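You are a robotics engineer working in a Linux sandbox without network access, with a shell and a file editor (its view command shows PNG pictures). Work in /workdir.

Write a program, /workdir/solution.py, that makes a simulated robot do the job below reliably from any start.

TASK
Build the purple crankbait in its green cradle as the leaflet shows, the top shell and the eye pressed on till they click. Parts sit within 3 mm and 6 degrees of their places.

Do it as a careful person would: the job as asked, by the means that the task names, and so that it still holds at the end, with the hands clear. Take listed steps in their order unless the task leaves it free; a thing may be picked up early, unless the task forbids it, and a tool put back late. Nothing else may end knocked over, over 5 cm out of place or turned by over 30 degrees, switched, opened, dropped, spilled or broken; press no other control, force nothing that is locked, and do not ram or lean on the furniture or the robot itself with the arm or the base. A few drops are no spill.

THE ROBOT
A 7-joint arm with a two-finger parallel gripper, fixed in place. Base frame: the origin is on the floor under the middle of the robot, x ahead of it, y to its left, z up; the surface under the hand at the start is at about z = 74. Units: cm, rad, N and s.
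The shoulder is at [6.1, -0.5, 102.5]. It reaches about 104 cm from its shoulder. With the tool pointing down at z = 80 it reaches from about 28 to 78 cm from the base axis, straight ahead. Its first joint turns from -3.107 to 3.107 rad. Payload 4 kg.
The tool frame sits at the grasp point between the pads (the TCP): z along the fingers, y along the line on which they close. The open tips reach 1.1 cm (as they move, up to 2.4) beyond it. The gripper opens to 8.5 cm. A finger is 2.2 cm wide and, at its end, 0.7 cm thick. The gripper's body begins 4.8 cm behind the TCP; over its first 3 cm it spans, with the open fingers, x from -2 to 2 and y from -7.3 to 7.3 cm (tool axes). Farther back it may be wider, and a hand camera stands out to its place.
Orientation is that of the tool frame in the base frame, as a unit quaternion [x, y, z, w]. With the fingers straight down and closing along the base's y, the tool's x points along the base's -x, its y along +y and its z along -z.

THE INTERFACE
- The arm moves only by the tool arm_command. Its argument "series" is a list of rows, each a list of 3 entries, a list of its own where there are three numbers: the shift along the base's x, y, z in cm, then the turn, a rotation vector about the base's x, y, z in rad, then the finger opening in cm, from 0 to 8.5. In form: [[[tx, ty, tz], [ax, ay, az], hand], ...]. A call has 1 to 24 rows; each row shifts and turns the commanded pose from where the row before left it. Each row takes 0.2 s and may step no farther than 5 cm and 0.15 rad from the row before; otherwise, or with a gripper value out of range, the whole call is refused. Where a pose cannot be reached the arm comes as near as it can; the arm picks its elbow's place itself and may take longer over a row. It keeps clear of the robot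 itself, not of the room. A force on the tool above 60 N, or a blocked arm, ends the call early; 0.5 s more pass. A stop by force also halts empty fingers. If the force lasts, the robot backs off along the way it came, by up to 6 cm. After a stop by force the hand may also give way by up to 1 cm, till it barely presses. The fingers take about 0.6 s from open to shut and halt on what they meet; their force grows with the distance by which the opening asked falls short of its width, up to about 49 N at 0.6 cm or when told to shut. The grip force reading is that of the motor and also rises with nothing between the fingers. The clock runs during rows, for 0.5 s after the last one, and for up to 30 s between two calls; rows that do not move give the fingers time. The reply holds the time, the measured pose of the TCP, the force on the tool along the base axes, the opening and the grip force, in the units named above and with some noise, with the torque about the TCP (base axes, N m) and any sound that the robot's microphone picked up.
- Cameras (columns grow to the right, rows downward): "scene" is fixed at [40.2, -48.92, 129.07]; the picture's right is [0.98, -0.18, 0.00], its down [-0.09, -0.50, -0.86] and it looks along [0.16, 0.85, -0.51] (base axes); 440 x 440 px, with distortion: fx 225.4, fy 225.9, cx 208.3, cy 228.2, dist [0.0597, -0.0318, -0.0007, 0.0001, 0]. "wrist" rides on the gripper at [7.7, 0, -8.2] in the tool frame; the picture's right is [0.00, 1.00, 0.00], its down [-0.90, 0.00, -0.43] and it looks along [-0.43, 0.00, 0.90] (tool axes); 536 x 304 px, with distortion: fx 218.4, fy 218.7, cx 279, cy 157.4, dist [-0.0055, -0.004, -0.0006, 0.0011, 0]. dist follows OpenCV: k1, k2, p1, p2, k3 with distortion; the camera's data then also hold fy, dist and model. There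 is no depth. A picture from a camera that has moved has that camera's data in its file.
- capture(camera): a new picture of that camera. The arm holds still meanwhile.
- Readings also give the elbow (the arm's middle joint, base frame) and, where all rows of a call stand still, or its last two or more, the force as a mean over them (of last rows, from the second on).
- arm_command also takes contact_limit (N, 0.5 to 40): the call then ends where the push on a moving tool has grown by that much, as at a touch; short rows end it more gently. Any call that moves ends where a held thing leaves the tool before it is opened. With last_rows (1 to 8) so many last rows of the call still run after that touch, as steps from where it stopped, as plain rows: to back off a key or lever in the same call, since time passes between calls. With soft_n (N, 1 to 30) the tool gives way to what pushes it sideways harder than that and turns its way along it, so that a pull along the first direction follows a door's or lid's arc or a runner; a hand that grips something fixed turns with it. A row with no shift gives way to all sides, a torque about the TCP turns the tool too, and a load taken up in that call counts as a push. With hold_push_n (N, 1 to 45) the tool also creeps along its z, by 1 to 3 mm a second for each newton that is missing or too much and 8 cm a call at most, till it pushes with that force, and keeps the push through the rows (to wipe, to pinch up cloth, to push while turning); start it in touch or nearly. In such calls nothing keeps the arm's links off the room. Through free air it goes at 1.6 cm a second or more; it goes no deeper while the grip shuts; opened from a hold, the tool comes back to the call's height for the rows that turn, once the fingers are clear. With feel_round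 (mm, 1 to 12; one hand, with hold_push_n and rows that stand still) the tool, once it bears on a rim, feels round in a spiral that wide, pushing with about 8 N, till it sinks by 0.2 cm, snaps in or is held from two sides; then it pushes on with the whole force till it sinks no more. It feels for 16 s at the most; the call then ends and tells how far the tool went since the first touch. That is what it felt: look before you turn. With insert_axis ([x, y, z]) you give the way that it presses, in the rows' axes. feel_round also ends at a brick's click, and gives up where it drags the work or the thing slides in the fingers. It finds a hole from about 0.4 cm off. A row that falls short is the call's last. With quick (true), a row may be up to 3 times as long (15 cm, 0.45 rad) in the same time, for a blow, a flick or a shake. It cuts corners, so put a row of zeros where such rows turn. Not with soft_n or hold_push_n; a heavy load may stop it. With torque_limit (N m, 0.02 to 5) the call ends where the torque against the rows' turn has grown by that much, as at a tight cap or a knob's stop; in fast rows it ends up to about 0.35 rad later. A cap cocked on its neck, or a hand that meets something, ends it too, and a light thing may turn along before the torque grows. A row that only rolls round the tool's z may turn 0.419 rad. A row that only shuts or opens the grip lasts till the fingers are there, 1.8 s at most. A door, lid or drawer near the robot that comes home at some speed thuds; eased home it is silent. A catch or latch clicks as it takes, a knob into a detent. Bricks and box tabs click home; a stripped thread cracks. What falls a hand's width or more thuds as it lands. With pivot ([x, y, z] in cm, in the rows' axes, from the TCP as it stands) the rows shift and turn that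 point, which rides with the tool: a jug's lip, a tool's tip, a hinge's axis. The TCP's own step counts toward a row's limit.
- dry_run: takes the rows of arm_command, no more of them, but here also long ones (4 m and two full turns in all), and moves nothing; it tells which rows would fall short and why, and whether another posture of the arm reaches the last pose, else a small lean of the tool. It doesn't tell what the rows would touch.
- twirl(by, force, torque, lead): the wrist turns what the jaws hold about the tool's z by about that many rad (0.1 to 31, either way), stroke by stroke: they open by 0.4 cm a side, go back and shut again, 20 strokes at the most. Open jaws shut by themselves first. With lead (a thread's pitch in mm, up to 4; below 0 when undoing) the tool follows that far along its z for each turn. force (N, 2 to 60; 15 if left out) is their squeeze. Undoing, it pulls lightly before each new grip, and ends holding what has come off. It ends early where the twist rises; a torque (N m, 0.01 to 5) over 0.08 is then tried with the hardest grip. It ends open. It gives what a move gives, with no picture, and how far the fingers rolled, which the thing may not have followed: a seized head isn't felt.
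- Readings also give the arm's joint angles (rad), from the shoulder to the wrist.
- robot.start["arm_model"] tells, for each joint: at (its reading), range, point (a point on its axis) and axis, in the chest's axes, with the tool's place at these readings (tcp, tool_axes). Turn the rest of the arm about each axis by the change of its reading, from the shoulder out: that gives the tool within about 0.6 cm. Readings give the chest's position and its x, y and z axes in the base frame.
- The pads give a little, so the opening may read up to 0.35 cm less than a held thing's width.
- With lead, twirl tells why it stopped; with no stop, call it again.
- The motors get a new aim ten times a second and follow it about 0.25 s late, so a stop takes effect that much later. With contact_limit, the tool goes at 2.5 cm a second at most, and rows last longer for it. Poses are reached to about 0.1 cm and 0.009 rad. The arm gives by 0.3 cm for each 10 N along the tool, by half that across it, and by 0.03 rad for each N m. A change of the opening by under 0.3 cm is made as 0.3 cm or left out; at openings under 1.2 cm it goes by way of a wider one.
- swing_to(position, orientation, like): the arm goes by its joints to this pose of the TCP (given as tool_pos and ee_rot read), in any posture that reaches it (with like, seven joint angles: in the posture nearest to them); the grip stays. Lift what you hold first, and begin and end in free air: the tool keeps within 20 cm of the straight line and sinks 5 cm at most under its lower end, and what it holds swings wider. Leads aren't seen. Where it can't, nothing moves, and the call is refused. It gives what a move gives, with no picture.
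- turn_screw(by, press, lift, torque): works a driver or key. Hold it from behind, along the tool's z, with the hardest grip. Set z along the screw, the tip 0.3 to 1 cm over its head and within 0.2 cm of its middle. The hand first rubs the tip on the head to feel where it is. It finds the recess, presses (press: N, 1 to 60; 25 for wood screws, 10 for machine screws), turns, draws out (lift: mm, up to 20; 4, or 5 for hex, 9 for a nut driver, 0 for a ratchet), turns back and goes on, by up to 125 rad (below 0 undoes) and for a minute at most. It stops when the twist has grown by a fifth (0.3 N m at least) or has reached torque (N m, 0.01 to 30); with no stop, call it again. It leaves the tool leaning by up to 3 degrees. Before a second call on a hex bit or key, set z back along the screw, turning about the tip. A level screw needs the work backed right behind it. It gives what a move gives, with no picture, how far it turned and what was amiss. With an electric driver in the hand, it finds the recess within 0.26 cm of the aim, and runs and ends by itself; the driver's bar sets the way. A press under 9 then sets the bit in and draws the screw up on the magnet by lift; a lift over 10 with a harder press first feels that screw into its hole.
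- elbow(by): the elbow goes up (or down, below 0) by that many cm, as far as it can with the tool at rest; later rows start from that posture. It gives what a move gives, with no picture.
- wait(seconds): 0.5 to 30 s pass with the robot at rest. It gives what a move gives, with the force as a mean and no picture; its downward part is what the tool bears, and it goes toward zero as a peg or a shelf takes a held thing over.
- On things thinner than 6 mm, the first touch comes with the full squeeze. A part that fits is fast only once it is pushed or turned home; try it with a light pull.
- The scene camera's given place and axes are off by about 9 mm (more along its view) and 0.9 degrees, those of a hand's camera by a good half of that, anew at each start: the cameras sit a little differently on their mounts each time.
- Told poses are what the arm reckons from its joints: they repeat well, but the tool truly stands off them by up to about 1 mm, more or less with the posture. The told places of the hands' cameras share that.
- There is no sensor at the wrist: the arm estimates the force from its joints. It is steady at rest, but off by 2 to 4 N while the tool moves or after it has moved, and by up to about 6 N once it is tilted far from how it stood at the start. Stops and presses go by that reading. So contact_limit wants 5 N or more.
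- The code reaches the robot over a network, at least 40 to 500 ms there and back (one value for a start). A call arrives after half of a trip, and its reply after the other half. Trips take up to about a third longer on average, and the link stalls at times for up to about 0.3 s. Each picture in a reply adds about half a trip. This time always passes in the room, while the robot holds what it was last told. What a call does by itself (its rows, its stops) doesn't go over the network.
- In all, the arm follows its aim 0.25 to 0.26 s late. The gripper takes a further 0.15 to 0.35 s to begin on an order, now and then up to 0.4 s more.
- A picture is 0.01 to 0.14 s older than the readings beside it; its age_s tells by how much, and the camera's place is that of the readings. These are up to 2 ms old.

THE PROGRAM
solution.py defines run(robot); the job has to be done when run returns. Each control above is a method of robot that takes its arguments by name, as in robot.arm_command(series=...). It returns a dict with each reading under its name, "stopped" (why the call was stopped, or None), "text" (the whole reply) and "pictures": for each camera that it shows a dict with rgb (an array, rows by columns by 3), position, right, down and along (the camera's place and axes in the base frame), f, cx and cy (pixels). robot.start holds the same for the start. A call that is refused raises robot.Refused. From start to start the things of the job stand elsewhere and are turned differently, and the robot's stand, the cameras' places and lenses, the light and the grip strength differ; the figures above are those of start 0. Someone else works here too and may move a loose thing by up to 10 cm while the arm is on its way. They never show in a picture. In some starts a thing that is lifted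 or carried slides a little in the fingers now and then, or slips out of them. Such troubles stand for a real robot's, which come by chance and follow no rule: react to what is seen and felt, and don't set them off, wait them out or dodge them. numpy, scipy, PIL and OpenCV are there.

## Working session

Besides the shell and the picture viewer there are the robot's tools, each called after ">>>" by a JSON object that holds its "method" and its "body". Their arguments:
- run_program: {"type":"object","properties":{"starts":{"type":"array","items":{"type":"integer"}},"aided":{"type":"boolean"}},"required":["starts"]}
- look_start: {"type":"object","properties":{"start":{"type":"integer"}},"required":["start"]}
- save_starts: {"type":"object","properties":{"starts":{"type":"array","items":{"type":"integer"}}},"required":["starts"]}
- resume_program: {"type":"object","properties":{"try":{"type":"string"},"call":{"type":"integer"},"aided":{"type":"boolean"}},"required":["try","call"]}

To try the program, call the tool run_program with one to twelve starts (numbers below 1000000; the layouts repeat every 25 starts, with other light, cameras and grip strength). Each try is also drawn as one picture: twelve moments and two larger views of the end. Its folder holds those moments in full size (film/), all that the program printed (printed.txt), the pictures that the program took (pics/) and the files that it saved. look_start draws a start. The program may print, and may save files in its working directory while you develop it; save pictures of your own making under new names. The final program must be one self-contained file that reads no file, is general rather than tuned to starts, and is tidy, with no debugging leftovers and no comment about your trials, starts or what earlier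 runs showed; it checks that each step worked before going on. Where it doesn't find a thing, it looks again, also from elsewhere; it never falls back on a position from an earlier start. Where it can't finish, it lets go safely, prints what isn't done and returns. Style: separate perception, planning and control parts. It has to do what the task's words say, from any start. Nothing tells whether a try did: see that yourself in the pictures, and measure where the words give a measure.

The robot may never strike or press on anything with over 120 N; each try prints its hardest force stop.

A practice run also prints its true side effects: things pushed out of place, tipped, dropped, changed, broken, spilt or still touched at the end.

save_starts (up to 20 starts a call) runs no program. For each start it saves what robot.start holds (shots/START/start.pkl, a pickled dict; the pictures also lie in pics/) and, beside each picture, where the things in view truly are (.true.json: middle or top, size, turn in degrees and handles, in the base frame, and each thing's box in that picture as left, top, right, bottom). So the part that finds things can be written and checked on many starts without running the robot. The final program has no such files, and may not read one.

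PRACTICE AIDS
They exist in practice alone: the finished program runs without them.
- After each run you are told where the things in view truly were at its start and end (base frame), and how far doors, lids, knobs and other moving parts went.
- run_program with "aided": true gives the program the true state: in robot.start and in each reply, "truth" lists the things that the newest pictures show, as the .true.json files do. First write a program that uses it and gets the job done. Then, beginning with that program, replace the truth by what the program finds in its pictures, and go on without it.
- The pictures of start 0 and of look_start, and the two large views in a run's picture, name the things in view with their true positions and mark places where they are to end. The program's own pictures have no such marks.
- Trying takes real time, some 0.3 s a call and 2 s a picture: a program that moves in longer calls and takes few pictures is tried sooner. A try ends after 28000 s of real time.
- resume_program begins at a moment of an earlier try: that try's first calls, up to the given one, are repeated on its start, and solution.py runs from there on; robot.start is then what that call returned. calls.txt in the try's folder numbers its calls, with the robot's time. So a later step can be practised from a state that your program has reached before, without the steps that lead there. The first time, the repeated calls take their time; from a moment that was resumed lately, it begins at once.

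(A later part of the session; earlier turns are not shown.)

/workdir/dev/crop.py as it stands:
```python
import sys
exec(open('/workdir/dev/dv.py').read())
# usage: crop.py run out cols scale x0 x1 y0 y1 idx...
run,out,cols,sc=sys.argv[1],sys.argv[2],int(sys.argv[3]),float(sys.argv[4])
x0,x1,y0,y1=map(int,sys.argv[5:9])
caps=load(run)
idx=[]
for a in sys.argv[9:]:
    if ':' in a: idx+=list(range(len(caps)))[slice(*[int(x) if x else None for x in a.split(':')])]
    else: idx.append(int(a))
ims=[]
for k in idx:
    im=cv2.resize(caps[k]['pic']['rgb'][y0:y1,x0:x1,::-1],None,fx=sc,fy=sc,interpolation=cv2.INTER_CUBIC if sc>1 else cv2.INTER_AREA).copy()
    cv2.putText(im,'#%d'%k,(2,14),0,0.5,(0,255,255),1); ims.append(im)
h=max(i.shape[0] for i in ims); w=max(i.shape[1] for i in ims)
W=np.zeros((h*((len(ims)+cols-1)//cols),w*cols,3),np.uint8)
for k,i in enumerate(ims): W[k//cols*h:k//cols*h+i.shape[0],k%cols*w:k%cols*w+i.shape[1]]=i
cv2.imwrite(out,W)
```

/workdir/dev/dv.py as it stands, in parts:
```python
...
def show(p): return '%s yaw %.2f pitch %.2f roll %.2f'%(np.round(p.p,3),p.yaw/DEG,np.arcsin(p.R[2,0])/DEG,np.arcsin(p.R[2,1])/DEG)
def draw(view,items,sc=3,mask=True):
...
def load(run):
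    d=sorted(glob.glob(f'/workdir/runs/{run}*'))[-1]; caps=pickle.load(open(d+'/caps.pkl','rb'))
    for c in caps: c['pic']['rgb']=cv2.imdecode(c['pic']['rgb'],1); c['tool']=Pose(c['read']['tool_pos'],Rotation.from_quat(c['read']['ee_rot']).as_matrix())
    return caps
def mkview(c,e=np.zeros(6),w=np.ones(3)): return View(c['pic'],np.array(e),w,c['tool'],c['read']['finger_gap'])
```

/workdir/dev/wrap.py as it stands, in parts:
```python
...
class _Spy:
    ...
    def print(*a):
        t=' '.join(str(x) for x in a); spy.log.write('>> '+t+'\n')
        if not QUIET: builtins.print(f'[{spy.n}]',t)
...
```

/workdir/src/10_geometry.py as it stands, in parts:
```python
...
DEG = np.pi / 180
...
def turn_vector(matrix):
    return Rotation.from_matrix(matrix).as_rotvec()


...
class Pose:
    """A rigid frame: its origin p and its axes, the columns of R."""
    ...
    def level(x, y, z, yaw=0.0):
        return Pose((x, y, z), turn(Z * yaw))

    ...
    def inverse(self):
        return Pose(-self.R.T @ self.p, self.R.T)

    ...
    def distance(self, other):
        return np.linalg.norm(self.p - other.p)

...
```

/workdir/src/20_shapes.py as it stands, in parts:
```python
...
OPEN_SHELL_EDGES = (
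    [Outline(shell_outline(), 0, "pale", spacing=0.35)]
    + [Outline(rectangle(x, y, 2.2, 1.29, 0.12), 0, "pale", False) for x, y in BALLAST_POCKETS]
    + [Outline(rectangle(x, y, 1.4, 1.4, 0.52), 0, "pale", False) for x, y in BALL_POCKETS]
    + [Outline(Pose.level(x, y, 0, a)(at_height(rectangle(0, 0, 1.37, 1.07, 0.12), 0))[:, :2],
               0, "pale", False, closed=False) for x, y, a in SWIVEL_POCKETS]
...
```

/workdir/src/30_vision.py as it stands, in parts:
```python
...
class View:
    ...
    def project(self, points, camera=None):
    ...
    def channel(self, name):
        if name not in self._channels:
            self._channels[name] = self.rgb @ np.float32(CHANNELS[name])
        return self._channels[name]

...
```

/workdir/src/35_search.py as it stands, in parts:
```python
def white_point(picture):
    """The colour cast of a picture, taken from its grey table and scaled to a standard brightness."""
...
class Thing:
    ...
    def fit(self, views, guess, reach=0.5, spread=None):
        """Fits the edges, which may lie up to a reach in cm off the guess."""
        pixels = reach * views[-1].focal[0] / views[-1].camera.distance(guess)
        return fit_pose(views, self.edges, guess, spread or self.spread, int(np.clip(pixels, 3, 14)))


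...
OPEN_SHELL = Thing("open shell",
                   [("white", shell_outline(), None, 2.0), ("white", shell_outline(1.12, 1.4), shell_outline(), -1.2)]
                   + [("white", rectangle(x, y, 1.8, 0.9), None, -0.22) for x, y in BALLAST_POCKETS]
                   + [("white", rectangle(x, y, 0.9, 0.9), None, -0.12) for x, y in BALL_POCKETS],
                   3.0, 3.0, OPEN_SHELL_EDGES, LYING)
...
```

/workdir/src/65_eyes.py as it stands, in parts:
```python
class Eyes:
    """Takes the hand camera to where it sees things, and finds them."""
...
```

```bash
cd /workdir && cat dev/t2.py dev/o2.py; sed -n 1,400p runs/008_start21/log.txt | grep -n -A32 'capture #35' | cut -c1-200
```

```text
exec(open('/workdir/dev/dv.py').read())
from scipy.optimize import least_squares
caps=pickle.load(open('runs/004_start21/caps.pkl','rb'))
a=np.arcsin(.4303); M=Pose((7.7,0,-8.2),np.array([[0,1,0],[-np.cos(a),0,-np.sin(a)],[-np.sin(a),0,np.cos(a)]]).T)
def mk(c,e=np.zeros(6)):
    p=c['pictures']['wrist']; return View(p,e,tool=View(p).told*M.inverse(),gap=8.51)
vs=[mk(c,np.array([-0.345, -0.23, -0.22, -0.0008, 0.0015, -0.0006])) for c in caps]
def refine(views,make,x0,sx,pose0,spread,its=8):
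    x=np.array(x0,float); sx=np.array(sx,float); n=len(x)
    pose0=fit_pose(views,make(x),pose0,[1,1,1,.001,.001,.1]).pose
    for it in range(its):
        E=make(x); Ep=[make(x+np.eye(n)[k]*sx[k]*0.05) for k in range(n)]
        H=np.diag(sx**-2.); g=(x-x0)/sx**2; sh=[]; rs=[]
        pose0=fit_pose(views,E,pose0,[1,1,1,0,0,.1],2).pose
        for v in views:
            f=fit_pose([v],E,pose0,spread,3); P=f.pose; eye=P.inverse()(v.camera.p); sh.append(f.share)
            R=[];J=[]
            for k,e in enumerate(E):
                m=EdgeMatches(v,[e],P,4 if it<3 else 2)
                if not len(m.points): continue
                r=m.misses(P); u=v.project(P(m.points)); u0=v.project(P(e.seen_from(eye)[0]))
                def off(e2):
                    p2,t2,_=e2.seen_from(eye); u2=v.project(P(p2)); i=np.linalg.norm(u[:,None]-u2[None],axis=2).argmin(1)
                    return np.sum((u2[i]-u)*m.normals,1)
                Jm=np.array([off(Ep[j][k])/(sx[j]*0.05) if len(Ep[j][k].seen_from(eye)[0])==len(u0) else 0*r for j in range(n)]).T
                Jp=np.array([(m.misses(P.nudged(np.eye(6)[j]*1e-4))-r)/1e-4 for j in range(6)]).T
                w=np.sqrt(m.weights/(1+(r/(3 if it<3 else 1))**2)**2)/0.6; R.append(r*w); J.append(np.c_[Jm,Jp]*w[:,None]); rs.append(r[m.weights>0])
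            if not R: continue
            R=np.concatenate(R);J=np.vstack(J); A=J.T@J; A[n:,n:]+=np.diag(np.array(spread)**-2.); b=J.T@R; b[n:]+=pose0.step_to(P)/np.array(spread)**2
            K=A[:n,n:]@np.linalg.inv(A[n:,n:]); H+=A[:n,:n]-K@A[n:,:n]; g+=b[:n]-K@b[n:]
        x-=np.linalg.solve(H,g)
    print('share',np.mean(sh),'med',np.median(abs(np.concatenate(rs))),show(pose0)); print(np.round(x,3).tolist()); return x,pose0
def top(x):
    dome=np.vstack([at_height(shell_outline(l,w),z) for z,l,w in [(0,1,1),(0.5,x[0],x[1]),(0.9,x[2],x[3]),(1.2,x[4],x[5]),(1.4,x[6],x[7])]])
    S=x[8:38].reshape(5,3,2)
    return [Silhouette(dome,'purple',spacing=.3)]+[Outline(s,x[41],'light',False,.15) for s in S]+[Outline(rectangle(x[38],x[39],x[40],x[40],x[40]/2-.001),x[41],'purple',False,.1)]
if __name__=='__main__':
    sp=[.03,.03,.03,.002,.002,.002]
    x,p=refine(vs[12:36],top,np.r_[.996,.97,.985,.88,.965,.72,.93,.5,np.ravel(STRIPES),-6.2,.2,.6,1.4],np.r_[[.03]*8,[.2]*33,.05],Pose.level(67.7,23.6,75.8,-93*DEG),sp)
    def board(x): return [BOARD_EDGES[0],Outline(rectangle(*x[:4]),x[4],'pale',spacing=.3)]
    refine(vs[36:60],board,[0,-9.9,9,1.4,1.2],[.5]*4+[.03],Pose.level(55.7,-33.5,74,-82*DEG),sp)
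    def cr(x): return [Outline(x[:12].reshape(6,2),2.4,'light',True,.35,False),Outline(rectangle(*x[12:16]),x[16],'light',spacing=.3),Outline(x[17:].reshape(-1,2),2.4,'light',False,.3,False)]
    x0=np.r_[np.ravel([(-5.8, -2.33)] + CRADLE_BLOCK[3:] + CRADLE_BLOCK[:3]),2,-5.2,10,1.3,1.2,np.ravel(CRADLE_HOLLOW)]
    refine(vs[:12],cr,x0,[.05]*len(x0),Pose.level(55.7,-4.8,74,-116*DEG),sp)
    def sl(x): return OPEN_SHELL_EDGES[:-1]+[Outline(Pose.level(x[0],x[1],0,x[2])(at_height(rectangle(0.85, 0, 1.7, x[3]), 0))[:, :2], 0, "pale", False, 0.15, False)]
    refine(vs[12:24],sl,[-5.55,-.55,-135*DEG,.4],[.1]*4,Pose.level(58.2,24.1,77.2,-93*DEG),sp,4)
import sys; sys.path.insert(0,'dev')
from o1 import *
import json
ex,ey=fr(8.3); ez=np.array([0,0,1.])
rows=[]
def best(o,n):
    sc=[]
    for i,v in enumerate(vs):
        uv=v.proj(np.array(o)); d=v.p-o
        if (np.array(o)-v.p)@v.R[:,2]>0 and 20<uv[0]<516 and 20<uv[1]<195: sc.append((abs(d@n)/(d@d),i))
    return [i for _,i in sorted(sc)[::-1]]
o=np.array([62.6,-38,77.2]); xr,yr,res=(-4,4),(-3,3),1/60
rows.append(np.hstack([grid(vs[i].ortho(o+ey*0.15*np.sign((vs[i].p-o)@ey),ex,ez,xr,yr,res)[0],xr,yr,res) for i in best(o,ey)[:3]]))
r=[]
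for o,n in [([53.2,-27.8,76.5],ey),([53.9,-32.7,76.5],ez),([59.8,-26.8,76.7],ey),([47.7,-28.6,76.5],ey),([51.9,-42.1,76.5],ey),([51.9,-42.1,76.5],ex),([51.9,-42.1,76.5],ez),([53.9,-32.7,76.5],ex)]:
    o=np.array(o); v=vs[best(o,n)[0]]; d=o-v.p; d/=np.linalg.norm(d); e1=np.cross(d,ez); e1/=np.linalg.norm(e1); e2=np.cross(e1,d)
    if n is ez: e1,e2=ex,ey
    print(np.degrees(np.arcsin(d[2])))
    r.append(grid(v.ortho(o,e1,e2,(-2,2),(-2,2),1/90)[0],(-2,2),(-2,2),1/90))
rows+= [np.hstack(r[:4]),np.hstack(r[4:])]
cv2.imwrite('/tmp/a.png',np.vstack(rows)[...,::-1])
# layout of fittings in board frame
import glob
A=[]
for s in range(25):
    T={}
    for c in ('scene','wrist'):
        for t in json.load(open(f'shots/{s}/pics/000_{c}.true.json'))['things']: T[(t['name'],tuple(t['centre']))]=t
    T=list(T.values()); b=[t for t in T if t['name']=='fittings board']
    P=[t for t in T if t['name'] in ('rattle ball','lead ballast','brass swivel','diving lip','crankbait eye')]
    if b and len(P)==10:
        e1,e2=fr(b[0]['yaw']); L=sorted([(t['name'],(np.array(t['centre'])-b[0]['centre'])@e1,(np.array(t['centre'])-b[0]['centre'])@e2) for t in P]); A.append([l[1:] for l in L])
A=np.array(A); print(len(A))
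for l,m,s in zip(L,A.mean(0),A.std(0)): print(l[0],m.round(2),s.round(2))
268:210 capture #35
269->>    mount [ 0.063  0.059 -0.039]
270->> pick [ 55.589 -33.431  73.917] y-81.58 p0.05 r-0.09 1.0
271-211 arm_c t353.5 {'d': [2.98, 0.42, -0.5], 'g': 1.6} p[63.07, -37.93, 83.19] F[-0.1, 0.0, -0.8] gap 1.67/0.1 q3 0.005 q7 0.73 
272-212 arm_c t355.0 {'d': [-0.01, 0.01, -3.02], 'g': 1.6} p[63.04, -37.9, 80.11] F[0.3, -0.5, 0.5] gap 1.67/0.0 q3 0.003 q7 0.731 
273-213 arm_c t356.6 {'d': [0.0, 0.0, 0.0], 'g': 0.0} p[63.01, -37.93, 80.14] F[1.9, 0.1, 1.6] gap 0.29/34.6 q3 0.0 q7 0.735 mean force: [1.47, 0.02, 1.48]
274->>    gap 0.29 34.6 [1.9 0.1 1.6]
275-214 arm_c t358.1 {'d': [0.0, 0.0, 1.5], 'g': 0.0} p[63.01, -37.91, 81.65] F[-0.7, 1.9, -0.2] gap 0.29/34.3 q3 0.0 q7 0.735 
276-215 arm_c t359.1 {'d': [0.0, 0.0, 4.0], 'g': 0.0} p[62.99, -37.89, 85.7] F[-0.5, 1.3, -1.2] gap 0.29/34.5 q3 0.0 q7 0.735 
277-216 arm_c t363.0 {'d': [-6.45, 41.9, -0.41], 'g': 0.0} p[56.64, 4.03, 85.25] F[-0.3, -0.3, -1.7] gap 0.29/34.7 q3 -0.419 q7 1.55 
278-217 arm_c t364.1 {'d': [0.62, -1.9, -1.81], 'g': 0.0} p[57.23, 2.16, 83.44] F[-0.6, 2.2, -0.5] gap 0.29/34.3 q3 -0.407 q7 1.574 
279-218 capture #36
280->> lip shell [ 0.101  0.023  0.004 -0.     0.     0.003] 0.89 91
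281-219 arm_c t365.2 {'d': [-0.7, 1.78, -0.7], 'g': 0.0} p[56.46, 3.84, 82.76] F[-1.5, -1.1, -2.3] gap 0.29/34.9 q3 -0.398 q7 1.529 
282-220 arm_c t366.3 {'d': [0.01, 0.02, -1.66], 'g': 0.0} p[56.55, 3.91, 81.04] F[-0.2, 0.8, -1.6] gap 0.29/35.2 q3 -0.391 q7 1.527 
283-221 arm_c t367.9 {'contact_limit': 5, 'd': [-0.01, 0.0, -1.34], 'g': 0.0} p[56.56, 3.9, 80.92] F[0.5, 0.0, -1.9] gap 0.29/35.2 q3 -0.391 q7 1.527 stopped in row 5: the force on the tool changed by
284->>    touch True [ 0.042 -0.012  0.688]
285-222 arm_c t369.6 {'d': [0.0, 0.0, 0.0], 'g': 0.74} p[56.56, 3.91, 80.92] F[0.8, 0.2, -1.9] gap 0.79/0.1 q3 -0.391 q7 1.527 mean force: [0.64, 0.11, -1.88]
286-223 arm_c t370.7 {'d': [0.0, -0.0, 3.5], 'g': 0.74} p[56.57, 3.93, 84.49] F[-0.3, 0.8, 0.1] gap 0.79/0.0 q3 -0.415 q7 1.546 
287-224 capture #37
288->>    want [57.675  0.429 77.2  ]
289->>    T rattle ball [58.4, -2.4, 77.2] -116.0 5 [76.5, 77.9]
290->>    T lead ballast [54.3, -5.6, 77.2] -116.0 15 [76.5, 77.9]
291->>    T brass swivel [59.6, 2.5, 77.2] 64.0 15 [76.6, 77.7]
292->>    T brass swivel [54.2, -2.9, 77.2] 153.0 15 [76.6, 77.7]
293->>    T diving lip [56.8, 3.4, 77.2] 109.0 0 [75.2, 79.2]
294-225 arm_c t371.8 {'d': [0.0, 0.0, 1.56], 'g': 0.74} p[56.47, 3.93, 85.93] F[0.6, 1.4, -0.9] gap 0.79/0.1 q3 -0.424 q7 1.555 
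295-226 arm_c t373.7 {'d': [0.0, 0.0, 0.0], 'g': 7.0} p[56.5, 3.91, 85.98] F[0.5, 1.7, -0.2] gap 7.0/0.0 q3 -0.424 q7 1.555 mean force: [0.49, 1.71, -0.2]
296-227 swing t376.2 {} p[67.68, 25.24, 85.97] F[1.3, -1.8, -1.5] gap 7.0/0.0 q3 0.01 q7 1.1 
297-228 arm_c t377.5 {'d': [-0.19, -2.99, -4.9], 'g': 7.0} p[67.48, 22.22, 81.13] F[1.5, 0.4, -1.7] gap 7.0/0.1 q3 0.002 q7 1.124 
298-229 capture #38
299->>    mount [-0.047  0.034  0.082]
300->> pick [67.574 23.538 75.687] y-93.01 p0.69 r0.19 0.96
```

```bash
cd /workdir && python dev/crop.py 008_start21 /tmp/v/a.png 2 4 150 360 0 150 37 39 40 41 && python dev/crop.py 008_start21 /tmp/v/b.png 3 3 340 536 30 220 11 14 45
```

```text
(no output)
```

View /tmp/v/a.png

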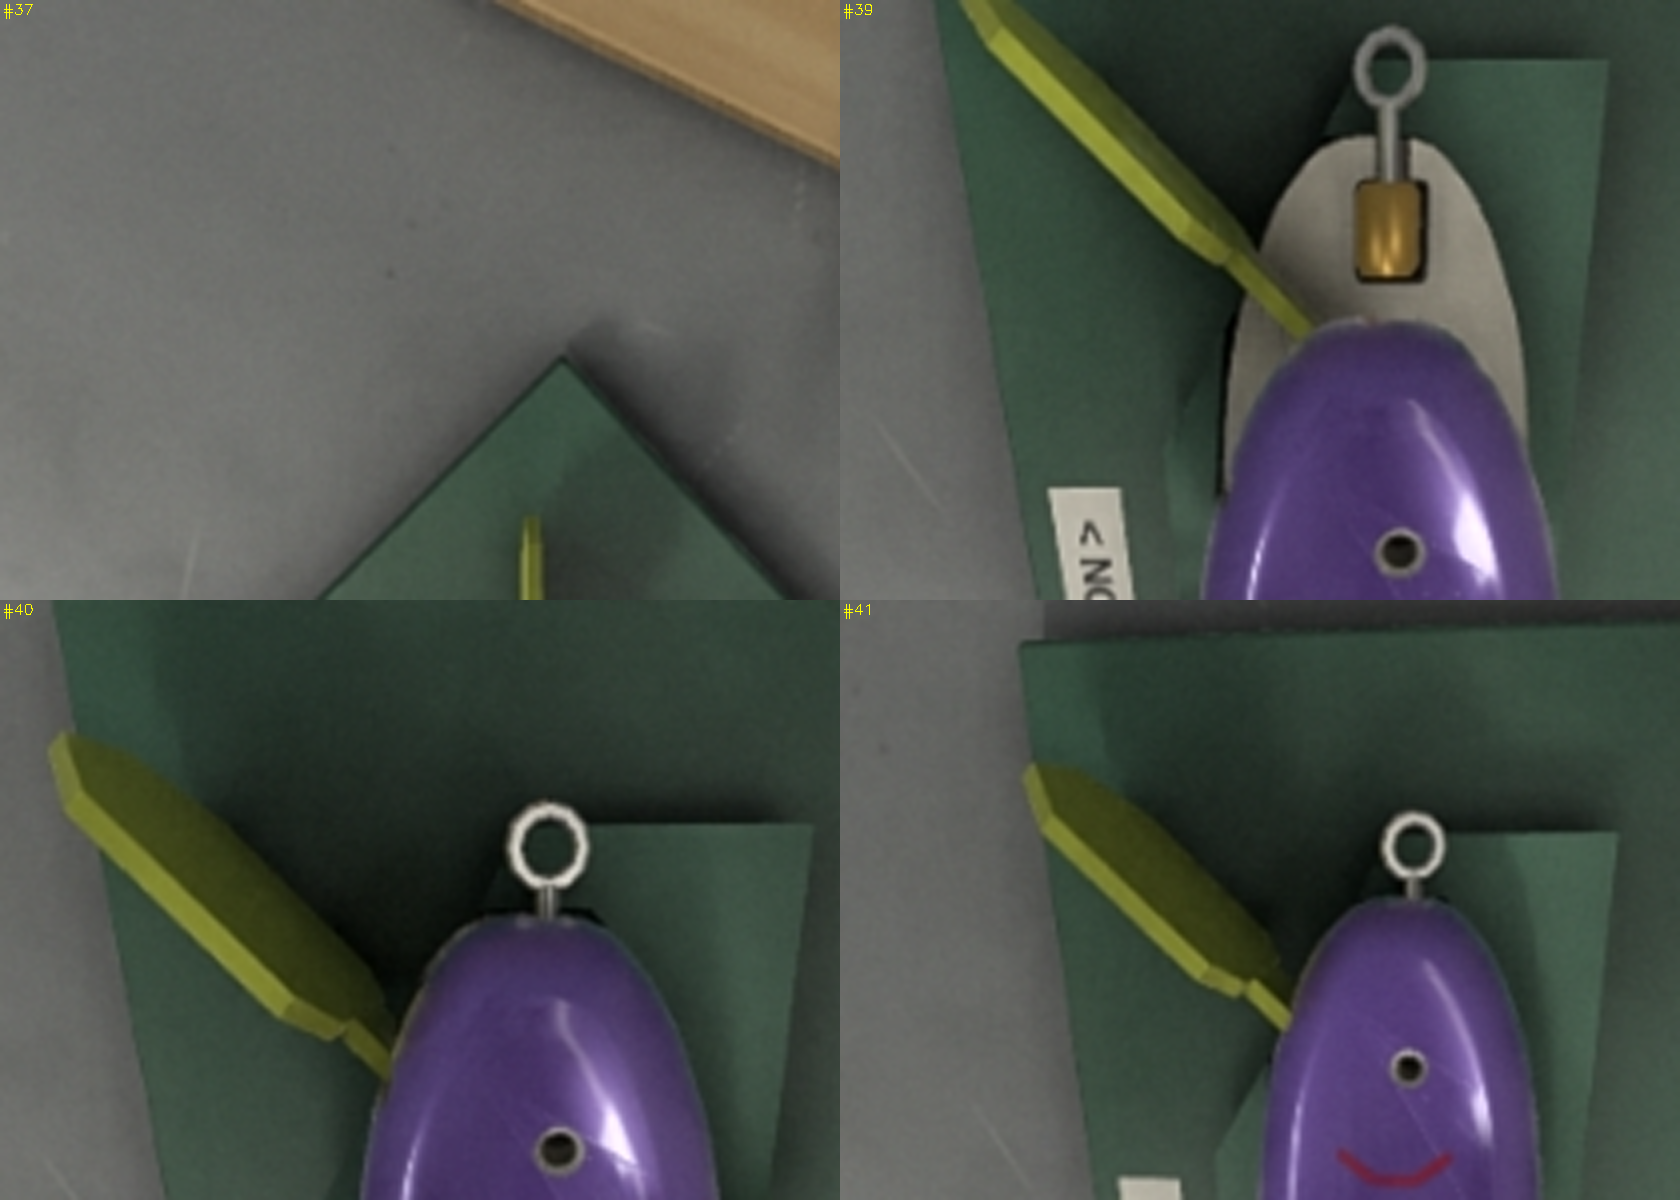

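```bash
cd /workdir && python dev/o2.py | tail -12
```

```text
-36.1295356554226
11
brass swivel [-6.02 -1.64] [0.03 0.05]
brass swivel [-1.03 -1.67] [0.04 0.05]
brass swivel [ 3.97 -1.67] [0.04 0.03]
crankbait eye [ 7.96 -5.01] [0.04 0.05]
diving lip [5.5 6.2] [0.05 0.03]
lead ballast [-6.02  5.02] [0.05 0.06]
lead ballast [-1.01  5.02] [0.05 0.05]
rattle ball [-6.05 -7.18] [0.03 0.04]
rattle ball [-1.04 -7.18] [0.05 0.04]
rattle ball [ 3.96 -7.21] [0.04 0.04]
```

View /tmp/a.png

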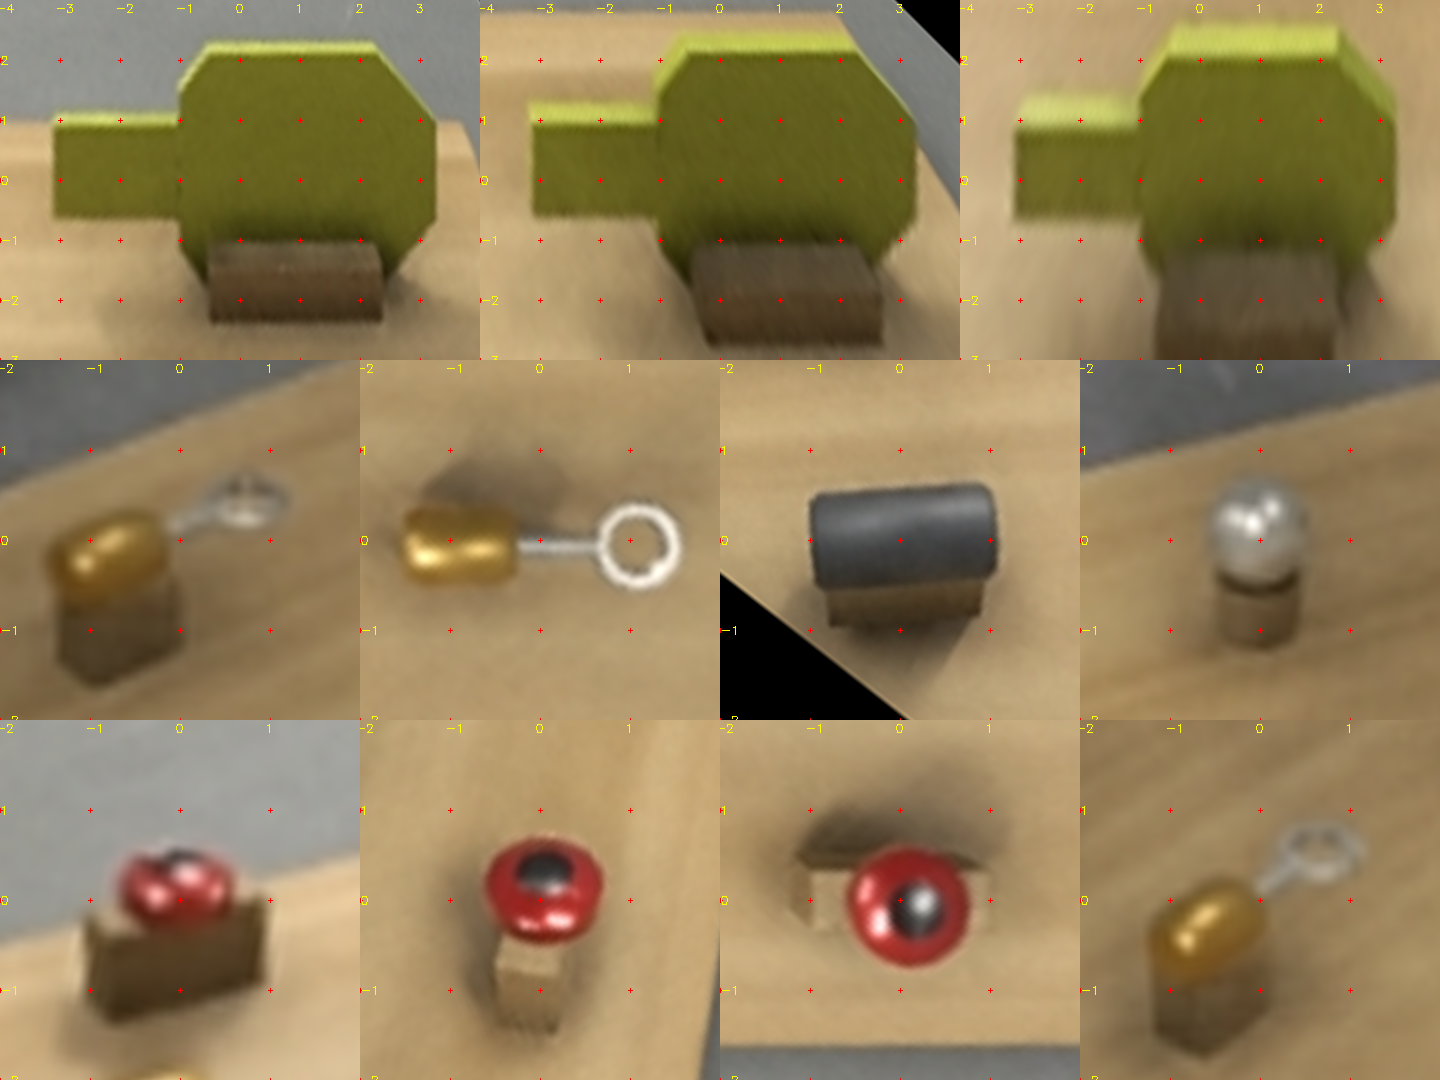

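```bash
cd /workdir && cat > /tmp/q.py <<'EOF'
exec(open('/workdir/dev/dv.py').read())
for run in ['008_start21','007_start4','007_start12']:
    caps=load(run)
    for k,c in enumerate(caps):
        v=mkview(c); n=v.tool*Eyes.MOUNT
        if k%2==0 or len(caps)<20: print(k,'tool',v.tool.p,'yaw %4.0f'%(v.tool.yaw/DEG),'base',v.told.p-n.p,'rot',turn_vector(v.told.R@n.R.T)*1000,'q3 %.2f'%c['read']['joint angles'][2],c['pic'].get('age_s'))
print({k:v for k,v in caps[0]['pic'].items() if k!='rgb'}); print(caps[0]['read'])
EOF
python /tmp/q.py
```

```text
0 tool [ 51.93  -2.35 101.02] yaw   -3 base [-0.012 -0.058 -0.011] rot [ 1.12  -0.508  2.273] q3 0.06 0.039
2 tool [54.6   6.1  86.99] yaw   -6 base [ 0.007 -0.045 -0.029] rot [0.665 1.189 0.735] q3 0.02 0.016
4 tool [53.48 -4.87 87.02] yaw  114 base [-0.031 -0.026 -0.017] rot [0.109 0.2   0.966] q3 -0.04 0.043
6 tool [ 50.33 -27.24 101.  ] yaw  -32 base [ 0.009 -0.086 -0.004] rot [1.169 0.898 0.977] q3 -0.04 0.027
8 tool [57.9  22.7  82.09] yaw   87 base [ 0.024 -0.069 -0.001] rot [ 1.23   0.303 -0.082] q3 -0.02 0.034
10 tool [56.4  -3.34 82.68] yaw   64 base [-0.018 -0.055 -0.037] rot [0.311 0.449 0.182] q3 0.03 0.034
12 tool [56.93  0.75 82.46] yaw -116 base [-0.016 -0.073  0.012] rot [ 0.652 -0.107  1.211] q3 0.55 0.027
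14 tool [ 57.49 -32.09  82.37] yaw    8 base [-0.032 -0.048 -0.015] rot [-0.242  0.757 -0.064] q3 0.01 0.03
16 tool [54.16 -5.4  83.08] yaw -116 base [ 0.026 -0.02  -0.002] rot [-0.443  0.487 -0.165] q3 0.56 0.023
18 tool [59.21 -0.4  82.6 ] yaw -116 base [-0.059 -0.048 -0.023] rot [ 0.196 -1.126  0.887] q3 0.56 0.034
20 tool [ 45.38 -33.84  82.14] yaw    9 base [-0.031 -0.045 -0.029] rot [ 0.022  1.128 -1.329] q3 -0.01 0.044
22 tool [57.46 -4.05 83.13] yaw -116 base [ 0.009 -0.02  -0.014] rot [ 0.593  2.929 -1.204] q3 0.56 0.014
24 tool [57.49 -3.98 82.38] yaw -116 base [-0.031 -0.052  0.017] rot [ 2.059 -0.24   0.555] q3 0.56 0.041
26 tool [ 49.15 -28.31  82.17] yaw    9 base [-0.032 -0.093 -0.022] rot [ 0.437  1.248 -0.744] q3 -0.01 0.043
28 tool [59.07  1.74 83.05] yaw   64 base [-0.016 -0.055  0.008] rot [ 0.387 -1.084 -0.671] q3 -0.24 0.04
30 tool [53.34 -2.39 82.53] yaw  -26 base [-0.028 -0.039  0.004] rot [ 0.882 -0.846 -1.106] q3 -0.63 0.019
32 tool [ 50.7  -38.22  82.19] yaw    8 base [-0.047 -0.038 -0.033] rot [1.627 0.366 1.351] q3 -0.02 0.043
34 tool [ 52.6  -11.25  83.07] yaw -116 base [ 0.069 -0.015  0.033] rot [0.75  0.883 0.01 ] q3 0.54 0.041
36 tool [57.23  2.16 83.44] yaw  109 base [-0.014 -0.059  0.026] rot [-1.159 -1.573  0.519] q3 -0.41 0.023
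38 tool [67.48 22.22 81.13] yaw   87 base [-0.047 -0.064 -0.061] rot [0.379 0.654 0.421] q3 0.00 0.028
40 tool [56.79 -3.55 79.93] yaw   63 base [-0.01  -0.025  0.009] rot [ 2.329 -0.19   1.985] q3 0.01 0.029
42 tool [ 48.9  -42.45  82.39] yaw    8 base [-0.057 -0.033 -0.036] rot [1.58  0.69  0.798] q3 -0.00 0.032
44 tool [58.76  0.58 81.72] yaw -116 base [-0.036 -0.04  -0.007] rot [0.454 0.571 0.931] q3 0.52 0.029
0 tool [ 42.51  16.28 100.99] yaw   24 base [ 0.019 -0.021  0.003] rot [ 1.906 -2.218 -1.45 ] q3 -0.10 0.02
1 tool [68.12 15.53 86.95] yaw   24 base [0.055 0.033 0.07 ] rot [-0.895 -1.63   1.283] q3 0.01 0.023
2 tool [59.24 35.68 86.98] yaw   24 base [0.029 0.022 0.021] rot [-2.232 -1.119 -0.397] q3 0.01 0.033
3 tool [63.69 25.58 87.01] yaw   24 base [ 0.035  0.03  -0.   ] rot [-1.774 -0.482 -0.703] q3 0.00 0.03
4 tool [63.64 25.57 86.96] yaw  144 base [0.054 0.01  0.016] rot [-0.474 -1.005 -1.375] q3 -0.04 0.018
5 tool [63.7  25.53 87.01] yaw  -96 base [ 0.055  0.041 -0.009] rot [-0.47   0.527 -0.621] q3 0.03 0.028
6 tool [63.7  25.53 87.01] yaw  -96 base [ 0.045  0.041 -0.009] rot [-0.465  0.621 -0.549] q3 0.03 0.042
7 tool [ 51.84  -3.69 100.97] yaw   -5 base [ 0.081 -0.007 -0.002] rot [-0.048 -0.634 -0.552] q3 -0.06 0.042
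8 tool [ 33.88  36.54 100.99] yaw   53 base [ 0.055  0.045 -0.003] rot [ 1.018 -0.586  0.248] q3 -0.06 0.026
9 tool [ 43.61  49.33 100.99] yaw   53 base [ 0.037  0.033 -0.035] rot [-1.216 -0.821 -0.098] q3 0.00 0.035
0 tool [ 24.11 -35.72 101.02] yaw  -63 base [ 0.033 -0.015  0.024] rot [1.413 1.319 0.915] q3 0.01 0.022
1 tool [ 23.87 -58.58  87.04] yaw  -63 base [-0.03  -0.022  0.014] rot [-1.023 -0.295  1.585] q3 -0.00 0.028
2 tool [ 43.43 -48.45  87.04] yaw  -63 base [ 0.009 -0.065 -0.012] rot [0.644 0.245 0.779] q3 0.02 0.036
3 tool [ 33.67 -53.48  86.93] yaw  -63 base [-0.034 -0.028  0.047] rot [-0.908  0.473  0.78 ] q3 -0.01 0.032
4 tool [ 33.58 -53.48  86.97] yaw   57 base [-0.036 -0.053  0.021] rot [ 0.752  0.946 -0.262] q3 -0.03 0.031
5 tool [ 33.67 -53.54  87.05] yaw  177 base [-0.049 -0.037  0.011] rot [ 0.298 -0.203  1.465] q3 0.01 0.031
6 tool [ 33.67 -53.54  87.05] yaw  177 base [-0.049 -0.047  0.011] rot [ 0.155 -0.198  1.556] q3 0.01 0.042
7 tool [  4.67 -45.97 100.99] yaw  -92 base [-0.039 -0.06   0.001] rot [ 0.404 -0.071  1.447] q3 -0.08 0.025
8 tool [ 43.92 -26.   101.  ] yaw  -34 base [-0.024 -0.056 -0.002] rot [ 0.011  0.012 -0.039] q3 -0.01 0.025
9 tool [ 57.25 -35.06 101.01] yaw  -34 base [-0.034 -0.046 -0.052] rot [0.612 0.592 0.108] q3 0.01 0.032
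{'position': array([ 25.02, -37.49, 112.12]), 'right': array([-0.889, -0.457, -0.001]), 'down': array([-0.453,  0.882, -0.131]), 'along': array([ 0.061, -0.116, -0.991]), 'f': 218.4, 'cx': 279.0, 'cy': 157.4, 'fy': 218.7, 'dist': array([-0.005, -0.004, -0.001,  0.001,  0.   ]), 'model': 'radial', 'age_s': 0.022}
{'stopped': None, 'time_s': 6.0, 'tool_pos': [24.11, -35.72, 101.02], 'ee_rot': [0.818, -0.5, 0.244, 0.148], 'contact_force': [-3.0, -1.7, -0.5], 'moment': [0.06, -0.26, 0.17], 'finger_gap': 8.51, 'gripper_force': 0.0, 'joint angles': [-1.101, -0.07, 0.01, 2.232, -0.019, 0.403, 0.03], 'elbow': [4.21, 2.4, 144.5], 'chest position': [0.0, 0.0, 102.48], 'chest axes': [[1.0, 0.0, 0.0], [0.0, 1.0, 0.0], [0.0, 0.0, 1.0]]}
```

```bash
cd /workdir && grep -n capture runs/008_start21/calls.txt | head -50 | cut -c1-100 | awk 'NR>=9' | tr '\n' ';'; cat > dev/x7.py <<'EOF'
def run(robot):
    print(sorted(robot.start.keys()))
    rng=np.random.default_rng(0); out=[]
    for k in range(24):
        r=robot.arm_command(series=[[[0,0,.15],[0,0,0],6.2],[[0,0,-.15],[0,0,0],6.2]])
        robot.capture(camera='wrist')
        w=robot.wait(seconds=1.0)
        robot.capture(camera='wrist')
EOF
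cat src/*.py dev/x7.py dev/wrap.py > solution.py
```

```text
20:20 59.4 s capture;30:30 72.6 s capture;35:35 80.0 s capture;40:40 86.7 s capture;48:48 99.2 s capture;59:59 111.8 s capture;64:64 123.5 s capture;72:72 135.2 s capture;78:78 141.9 s capture;83:83 153.4 s capture;94:94 168.8 s capture;100:100 176.0 s capture;105:105 187.9 s capture;118:118 205.4 s capture;124:124 212.5 s capture;129:129 224.6 s capture;138:138 237.8 s capture;144:144 244.8 s capture;149:149 255.9 s capture;160:160 269.9 s capture;166:166 276.8 s capture;171:171 291.2 s capture;179:179 304.3 s capture;185:185 311.2 s capture;190:190 320.9 s capture;198:198 333.1 s capture;205:205 341.6 s capture;210:210 352.4 s capture;218:218 364.2 s capture;224:224 370.9 s capture;229:229 377.7 s capture;237:237 388.6 s capture;241:241 393.1 s capture;251:251 401.9 s capture;256:256 408.5 s capture;264:264 421.0 s capture;270:270 427.7 s capture;279:279 435.8 s capture;
```

>>> {"method": "resume_program", "body": {"try": "008_start21", "call": 39}}

```text
start 21: the program ran to its end; ended at 165 s after 96 calls; force stops 0; side effects: none; picture: runs/009_start21/film.png
truly, at the start (base frame, cm): lure cradle middle [55.7, -4.8, 75.2], turned -116.0 degrees; open lure shell middle [58.2, 24.1, 76.7], turned -93.0 degrees; rattle ball middle [47.7, -28.6, 76.5], turned 8.0 degrees; rattle ball middle [48.4, -33.5, 76.5], turned 8.0 degrees; rattle ball middle [49.2, -38.5, 76.5], turned 8.0 degrees; lead ballast middle [59.8, -26.8, 76.7], turned 8.0 degrees; lead ballast middle [60.5, -31.7, 76.7], turned 8.0 degrees; brass swivel middle [53.2, -27.8, 76.5], turned 8.0 degrees; brass swivel middle [53.9, -32.7, 76.5], turned 8.0 degrees; brass swivel middle [54.6, -37.7,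 76.5], turned 8.0 degrees; diving lip middle [62.6, -38.0, 77.2], turned 8.0 degrees; top lure shell middle [67.7, 23.6, 76.5], turned -93.0 degrees; crankbait eye middle [51.9, -42.1, 76.3], turned -82.0 degrees; shell board middle [62.7, 23.9, 75.3], turned -93.0 degrees
truly, at the end (base frame, cm): lure cradle middle [55.7, -4.8, 75.2], turned -116.0 degrees; open lure shell middle [55.8, -4.8, 76.8], turned -116.0 degrees; rattle ball middle [47.7, -28.6, 76.5], turned 8.0 degrees; rattle ball middle [48.4, -33.5, 76.5], turned 8.0 degrees; lead ballast middle [59.8, -26.8, 76.7], turned 8.0 degrees; lead ballast middle [60.5, -31.7, 76.7], turned 8.0 degrees; brass swivel middle [53.2, -27.8, 76.5], turned 8.0 degrees; brass swivel middle [54.6, -37.7, 76.5], turned 8.0 degrees; diving lip middle [62.6, -38.0, 77.2], turned 8.0 degrees; top lure shell middle [67.7, 23.6, 76.5], turned -93.0 degrees; crankbait eye middle [51.9, -42.1, 76.3], turned -82.0 degrees; fittings board middle [55.7, -33.5, 75.2], turned -82.0 degrees; crankbait leaflet middle [85.3, -13.0, 87.3], turned -94.0 degrees
[0] ['arm_model', 'chest axes', 'chest position', 'contact_force', 'ee_rot', 'elbow', 'finger_gap', 'gripper_force', 'joint angles', "joints allow a turn about the tool's z of", 'moment', 'pictures', 'stopped', 'text', 'time_s', 'tool_pos']
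```

```bash
cd /workdir && cat > /tmp/q.py <<'EOF'
exec(open('/workdir/dev/dv.py').read())
caps=load('009_start21'); E=[-0.3504,-0.2455,-0.2217,-0.0027,0.0018,0.0007]
w=white_point(caps[0]['pic'])
g=Pose.level(55.8,-4.8,77.2,-116*DEG)
rows=[]
for c in caps:
    v=mkview(c,E,w); f=OPEN_SHELL.fit([v],g); 
    P=f.pose((-3,0,0))
    incam=v.told.inverse()(P)
    rows.append(np.r_[P,(v.tool*Eyes.MOUNT)(incam),mkview(caps[0]).told(incam),v.told.p-(v.tool*Eyes.MOUNT).p])
A=np.array(rows); A-=A.mean(0)
print(A[:16]); print('via told cam | via tool | via command | cam-tool'); print(A[::2].std(0)); print(A[1::2].std(0))
EOF
python /tmp/q.py
```

```text
[[ 0.011 -0.023  0.001  0.001  0.002 -0.003 -0.001 -0.061 -0.005  0.015 -0.028 -0.003]
 [ 0.021 -0.018 -0.003  0.011  0.009 -0.004  0.008 -0.054 -0.007  0.015 -0.028 -0.003]
 [ 0.012 -0.004 -0.03   0.005  0.021 -0.011 -0.037  0.028 -0.033  0.005 -0.028 -0.023]
 [ 0.    -0.01  -0.032 -0.007  0.017 -0.02  -0.05   0.014 -0.042  0.005 -0.028 -0.013]
 [ 0.067 -0.027  0.025  0.07  -0.     0.058  0.047 -0.013 -0.004 -0.005 -0.028 -0.033]
 [ 0.024 -0.005 -0.015  0.016  0.032 -0.002  0.004  0.009 -0.044  0.005 -0.038 -0.013]
 [-0.011  0.022 -0.038 -0.017  0.048  0.023 -0.03   0.025 -0.01   0.005 -0.028 -0.063]
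 [ 0.015 -0.02  -0.009  0.018  0.007  0.004 -0.005 -0.015  0.012 -0.005 -0.028 -0.013]
 [ 0.032 -0.03   0.006  0.033 -0.003  0.03   0.031 -0.036  0.008 -0.005 -0.028 -0.023]
 [ 0.013 -0.02  -0.008 -0.004 -0.002  0.015  0.013 -0.025 -0.007  0.015 -0.018 -0.023]
 [ 0.026 -0.027 -0.007  0.009 -0.023  0.01  -0.014  0.024 -0.012  0.015 -0.008 -0.023]
 [ 0.013  0.014 -0.029 -0.004  0.02  -0.009 -0.027  0.067 -0.041  0.015 -0.008 -0.023]
 [-0.014  0.022  0.005 -0.013  0.02   0.014 -0.016  0.047  0.032  0.005  0.002 -0.013]
 [-0.012  0.031 -0.004 -0.015  0.021 -0.018 -0.028  0.058  0.     0.005  0.012  0.017]
 [-0.024  0.036 -0.018 -0.016  0.025 -0.025 -0.029  0.052  0.003 -0.005  0.012  0.007]
 [-0.009  0.01   0.    -0.012  0.    -0.014 -0.014  0.027  0.014  0.005  0.012  0.017]]
via told cam | via tool | via command | cam-tool
[0.032 0.026 0.028 0.032 0.026 0.031 0.033 0.032 0.035 0.01  0.017 0.022]
[0.026 0.018 0.023 0.027 0.018 0.024 0.026 0.028 0.031 0.008 0.015 0.017]
```

```bash
cd /workdir && cat > /tmp/q.py <<'EOF'
exec(open('/workdir/dev/dv.py').read())
caps=load('009_start21'); E=[-0.3504,-0.2455,-0.2217,-0.0027,0.0018,0.0007]
w=white_point(caps[0]['pic'])
g=Pose.level(55.8,-4.8,77.2,-116*DEG)
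def reg(a,b,box):
    x0,x1,y0,y1=box; M=np.eye(2,3,dtype=np.float32)
    _,M=cv2.findTransformECC(a[y0:y1,x0:x1].copy(),b[y0:y1,x0:x1].copy(),M,cv2.MOTION_TRANSLATION,(3,100,1e-6),None,5); return M[:,2]
v0=mkview(caps[0],E,w); f0=OPEN_SHELL.fit([v0],g); P0=f0.pose((-2,0,0))
rows=[]
for c in caps:
    v=mkview(c,E,w); f=OPEN_SHELL.fit([v],g); f2=OPEN_SHELL.fit([v],f0.pose,.3,[1,1,0,0,0,.1])
    rows.append(np.r_[reg(v0.channel('light'),v.channel('light'),(245,330,60,270)),v.project(f.pose((-2,0,0)))-v0.project(P0),v.project(f2.pose((-2,0,0)))-v0.project(P0),v.project(P0)-v0.project(P0),reg(v0.channel('light'),v.channel('light'),(90,200,230,300))])
A=np.array(rows); A-=A.mean(0); print('ecc | fit | fit3 | told | finger');print(A[:20]); print((A[:,:2]-A[:,2:4]).std(0),(A[:,:2]-A[:,4:6]).std(0),(A[:,:2]-A[:,6:8]).std(0), v0.camera.distance(f0.pose)/218)
EOF
python /tmp/q.py
```

```text
ecc | fit | fit3 | told | finger
[[ 0.576 -0.036  1.07   0.088  0.903  0.049  0.851  0.225 -0.004 -0.008]
 [ 0.554 -0.088  0.949 -0.04   0.833 -0.073  0.769  0.237  0.013 -0.019]
 [-0.275  0.094  0.61   0.312  0.212  0.15  -0.027  0.618  0.018  0.006]
 [-0.248  0.083  1.088  0.441  0.465  0.203  0.272  0.607  0.004  0.007]
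 [-0.017 -0.311  0.063 -0.589  0.886 -0.269  0.595  0.113  0.073 -0.068]
 [-0.023 -0.301  0.9   -0.253  0.93  -0.243  0.595  0.113  0.036 -0.032]
 [ 0.02   0.206  0.084  0.326 -0.363  0.103 -0.534  0.394 -0.031  0.004]
 [ 0.005  0.177  0.026  0.165 -0.07   0.124 -0.384  0.37  -0.017  0.021]
 [ 0.254 -0.209  0.173 -0.315  0.38  -0.233  0.064  0.035  0.033 -0.028]
 [ 0.215 -0.197  0.458 -0.179  0.375 -0.212  0.064  0.009  0.039 -0.028]
 [-0.589 -0.051 -0.02   0.08  -0.152  0.049 -0.399  0.441  0.023 -0.017]
 [-0.572 -0.053  0.147  0.072  0.017 -0.025 -0.266  0.401  0.026 -0.   ]
 [-0.324  0.373 -1.317  0.3   -1.108  0.341 -1.016  0.105 -0.05   0.055]
 [-0.395  0.305 -0.691  0.292 -0.629  0.301 -0.406  0.179 -0.036  0.038]
 [-0.267  0.26  -0.675  0.318 -0.952  0.196 -0.704  0.145 -0.04   0.046]
 [-0.278  0.227 -0.684  0.208 -0.815  0.168 -0.557  0.107 -0.054  0.045]
 [-0.217  0.228 -0.962  0.128 -0.563  0.255 -0.475  0.095 -0.053  0.031]
 [-0.239  0.205 -1.482 -0.295 -0.431  0.123 -0.328  0.058 -0.012  0.021]
 [-0.115  0.17  -1.73  -0.359 -0.668  0.071 -0.401 -0.017 -0.036  0.045]
 [-0.114  0.118 -1.14  -0.209 -0.591 -0.002 -0.479 -0.014 -0.014  0.012]]
[0.783 0.254] [0.433 0.085] [0.336 0.225] 0.12131686301325773
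```

```bash
cd /workdir && cat > /tmp/q2.py <<'EOF'
exec(open('/workdir/dev/dv.py').read())
caps=load('009_start21'); E=[-0.3504,-0.2455,-0.2217,-0.0027,0.0018,0.0007]
w=white_point(caps[0]['pic'])
g=Pose.level(55.8,-4.8,77.2,-116*DEG); ims=[]
for k in (4,5):
    v=mkview(caps[k],E,w); f=OPEN_SHELL.fit([v],g); print(show(f.pose),f.share,f.count,v.tool.p)
    ims.append(draw(v,[(OPEN_SHELL_EDGES,f.pose)],3)[:,450:1200])
cv2.imwrite('/tmp/v/a.png',np.hstack(ims))
EOF
python /tmp/q2.py; head -5 runs/009_start21/log.txt; sed -n 44,62p runs/008_start21/log.txt | cut -c1-200
```

```text
[55.757 -4.651 77.167] yaw -117.30 pitch -0.83 roll 0.16 0.9807692307692307 52 [ 56.77 -27.16  82.29]
[55.725 -4.635 77.138] yaw -117.05 pitch -0.62 roll 0.17 0.9807692307692307 52 [ 56.76 -27.15  82.27]
>> ['arm_model', 'chest axes', 'chest position', 'contact_force', 'ee_rot', 'elbow', 'finger_gap', 'gripper_force', 'joint angles', "joints allow a turn about the tool's z of", 'moment', 'pictures', 'stopped', 'text', 'time_s', 'tool_pos']
1 arm_c t88.0 {'d': [0.0, 0.0, 0.0], 'g': 6.2} p[56.75, -27.11, 82.23] F[-1.3, 0.2, -0.5] gap 6.2/0.0 q3 0.002 q7 0.639 
2 capture #0
3 wait t90.0 {'seconds': 1.0} p[56.75, -27.11, 82.23] F[-1.3, 0.1, -0.3] gap 6.2/0.0 q3 0.002 q7 0.639 mean force: [-1.3, 0.13, -0.45]
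4 capture #1
>>    T lure cradle [55.7, -4.8, 75.2] -116.0 0 [74.0, 76.4]
>>    T open lure shell [55.8, -4.8, 76.8] -116.0 0 [75.8, 77.7]
36 arm_c t81.2 {'d': [0.0, -0.0, 3.35], 'g': 6.2} p[56.35, -3.36, 85.99] F[-0.3, 0.1, -2.0] gap 6.2/0.2 q3 0.031 q7 1.196 
37 arm_c t82.9 {'d': [0.0, 0.0, 0.0], 'g': 2.4} p[56.37, -3.35, 85.99] F[-0.2, 0.3, -1.3] gap 2.4/0.1 q3 0.031 q7 1.196 mean force: [-0.23, 0.32, -1.32]
38 swing t85.4 {} p[59.7, -26.78, 86.0] F[-0.6, 1.6, -1.1] gap 2.4/0.1 q3 0.005 q7 0.616 
39 arm_c t86.5 {'d': [-2.96, -0.42, -3.79], 'g': 2.4} p[56.8, -27.14, 82.26] F[0.5, 1.4, 0.4] gap 2.4/0.1 q3 0.002 q7 0.639 
40 capture #11
>>    mount [0.039 0.035 0.076]
>> pick [ 55.607 -33.422  73.938] y-81.58 p0.02 r-0.22 0.98
41 arm_c t87.8 {'d': [2.93, 0.43, -0.46], 'g': 2.4} p[59.73, -26.79, 81.82] F[-0.5, 2.0, -1.4] gap 2.4/0.1 q3 0.01 q7 0.606 
42 arm_c t89.3 {'d': [-0.01, 0.01, -3.01], 'g': 2.4} p[59.72, -26.75, 78.76] F[0.5, 0.8, -1.1] gap 2.4/0.1 q3 0.009 q7 0.606 
43 arm_c t91.2 {'d': [0.0, 0.0, 0.0], 'g': 0.75} p[59.71, -26.76, 78.78] F[-0.2, -0.1, 0.1] gap 1.08/20.5 q3 0.005 q7 0.616 mean force: [0.63, 0.31, -0.68]
>>    gap 1.08 20.5 [-0.2 -0.1  0.1]
44 arm_c t92.6 {'d': [0.0, 0.0, 1.5], 'g': 0.75} p[59.71, -26.68, 80.29] F[-0.4, 1.0, -0.1] gap 1.08/20.4 q3 0.005 q7 0.614 
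45 arm_c t93.7 {'d': [0.0, 0.0, 4.0], 'g': 0.75} p[59.64, -26.73, 84.3] F[0.2, -0.1, -1.1] gap 1.08/20.6 q3 0.003 q7 0.614 
46 arm_c t98.0 {'d': [-3.63, 25.65, 0.08], 'g': 0.75} p[56.08, -1.06, 84.31] F[0.4, -1.3, -1.1] gap 1.08/21.1 q3 0.569 q7 -1.62 
47 arm_c t99.0 {'d': [0.87, 1.79, -1.79], 'g': 0.75} p[56.93, 0.75, 82.46] F[-1.6, 0.5, -0.8] gap 1.08/20.7 q3 0.553 q7 -1.646 
48 capture #12
>> ballast shell [-0.085  0.048 -0.035 -0.001  0.001 -0.001] 0.95 222
```

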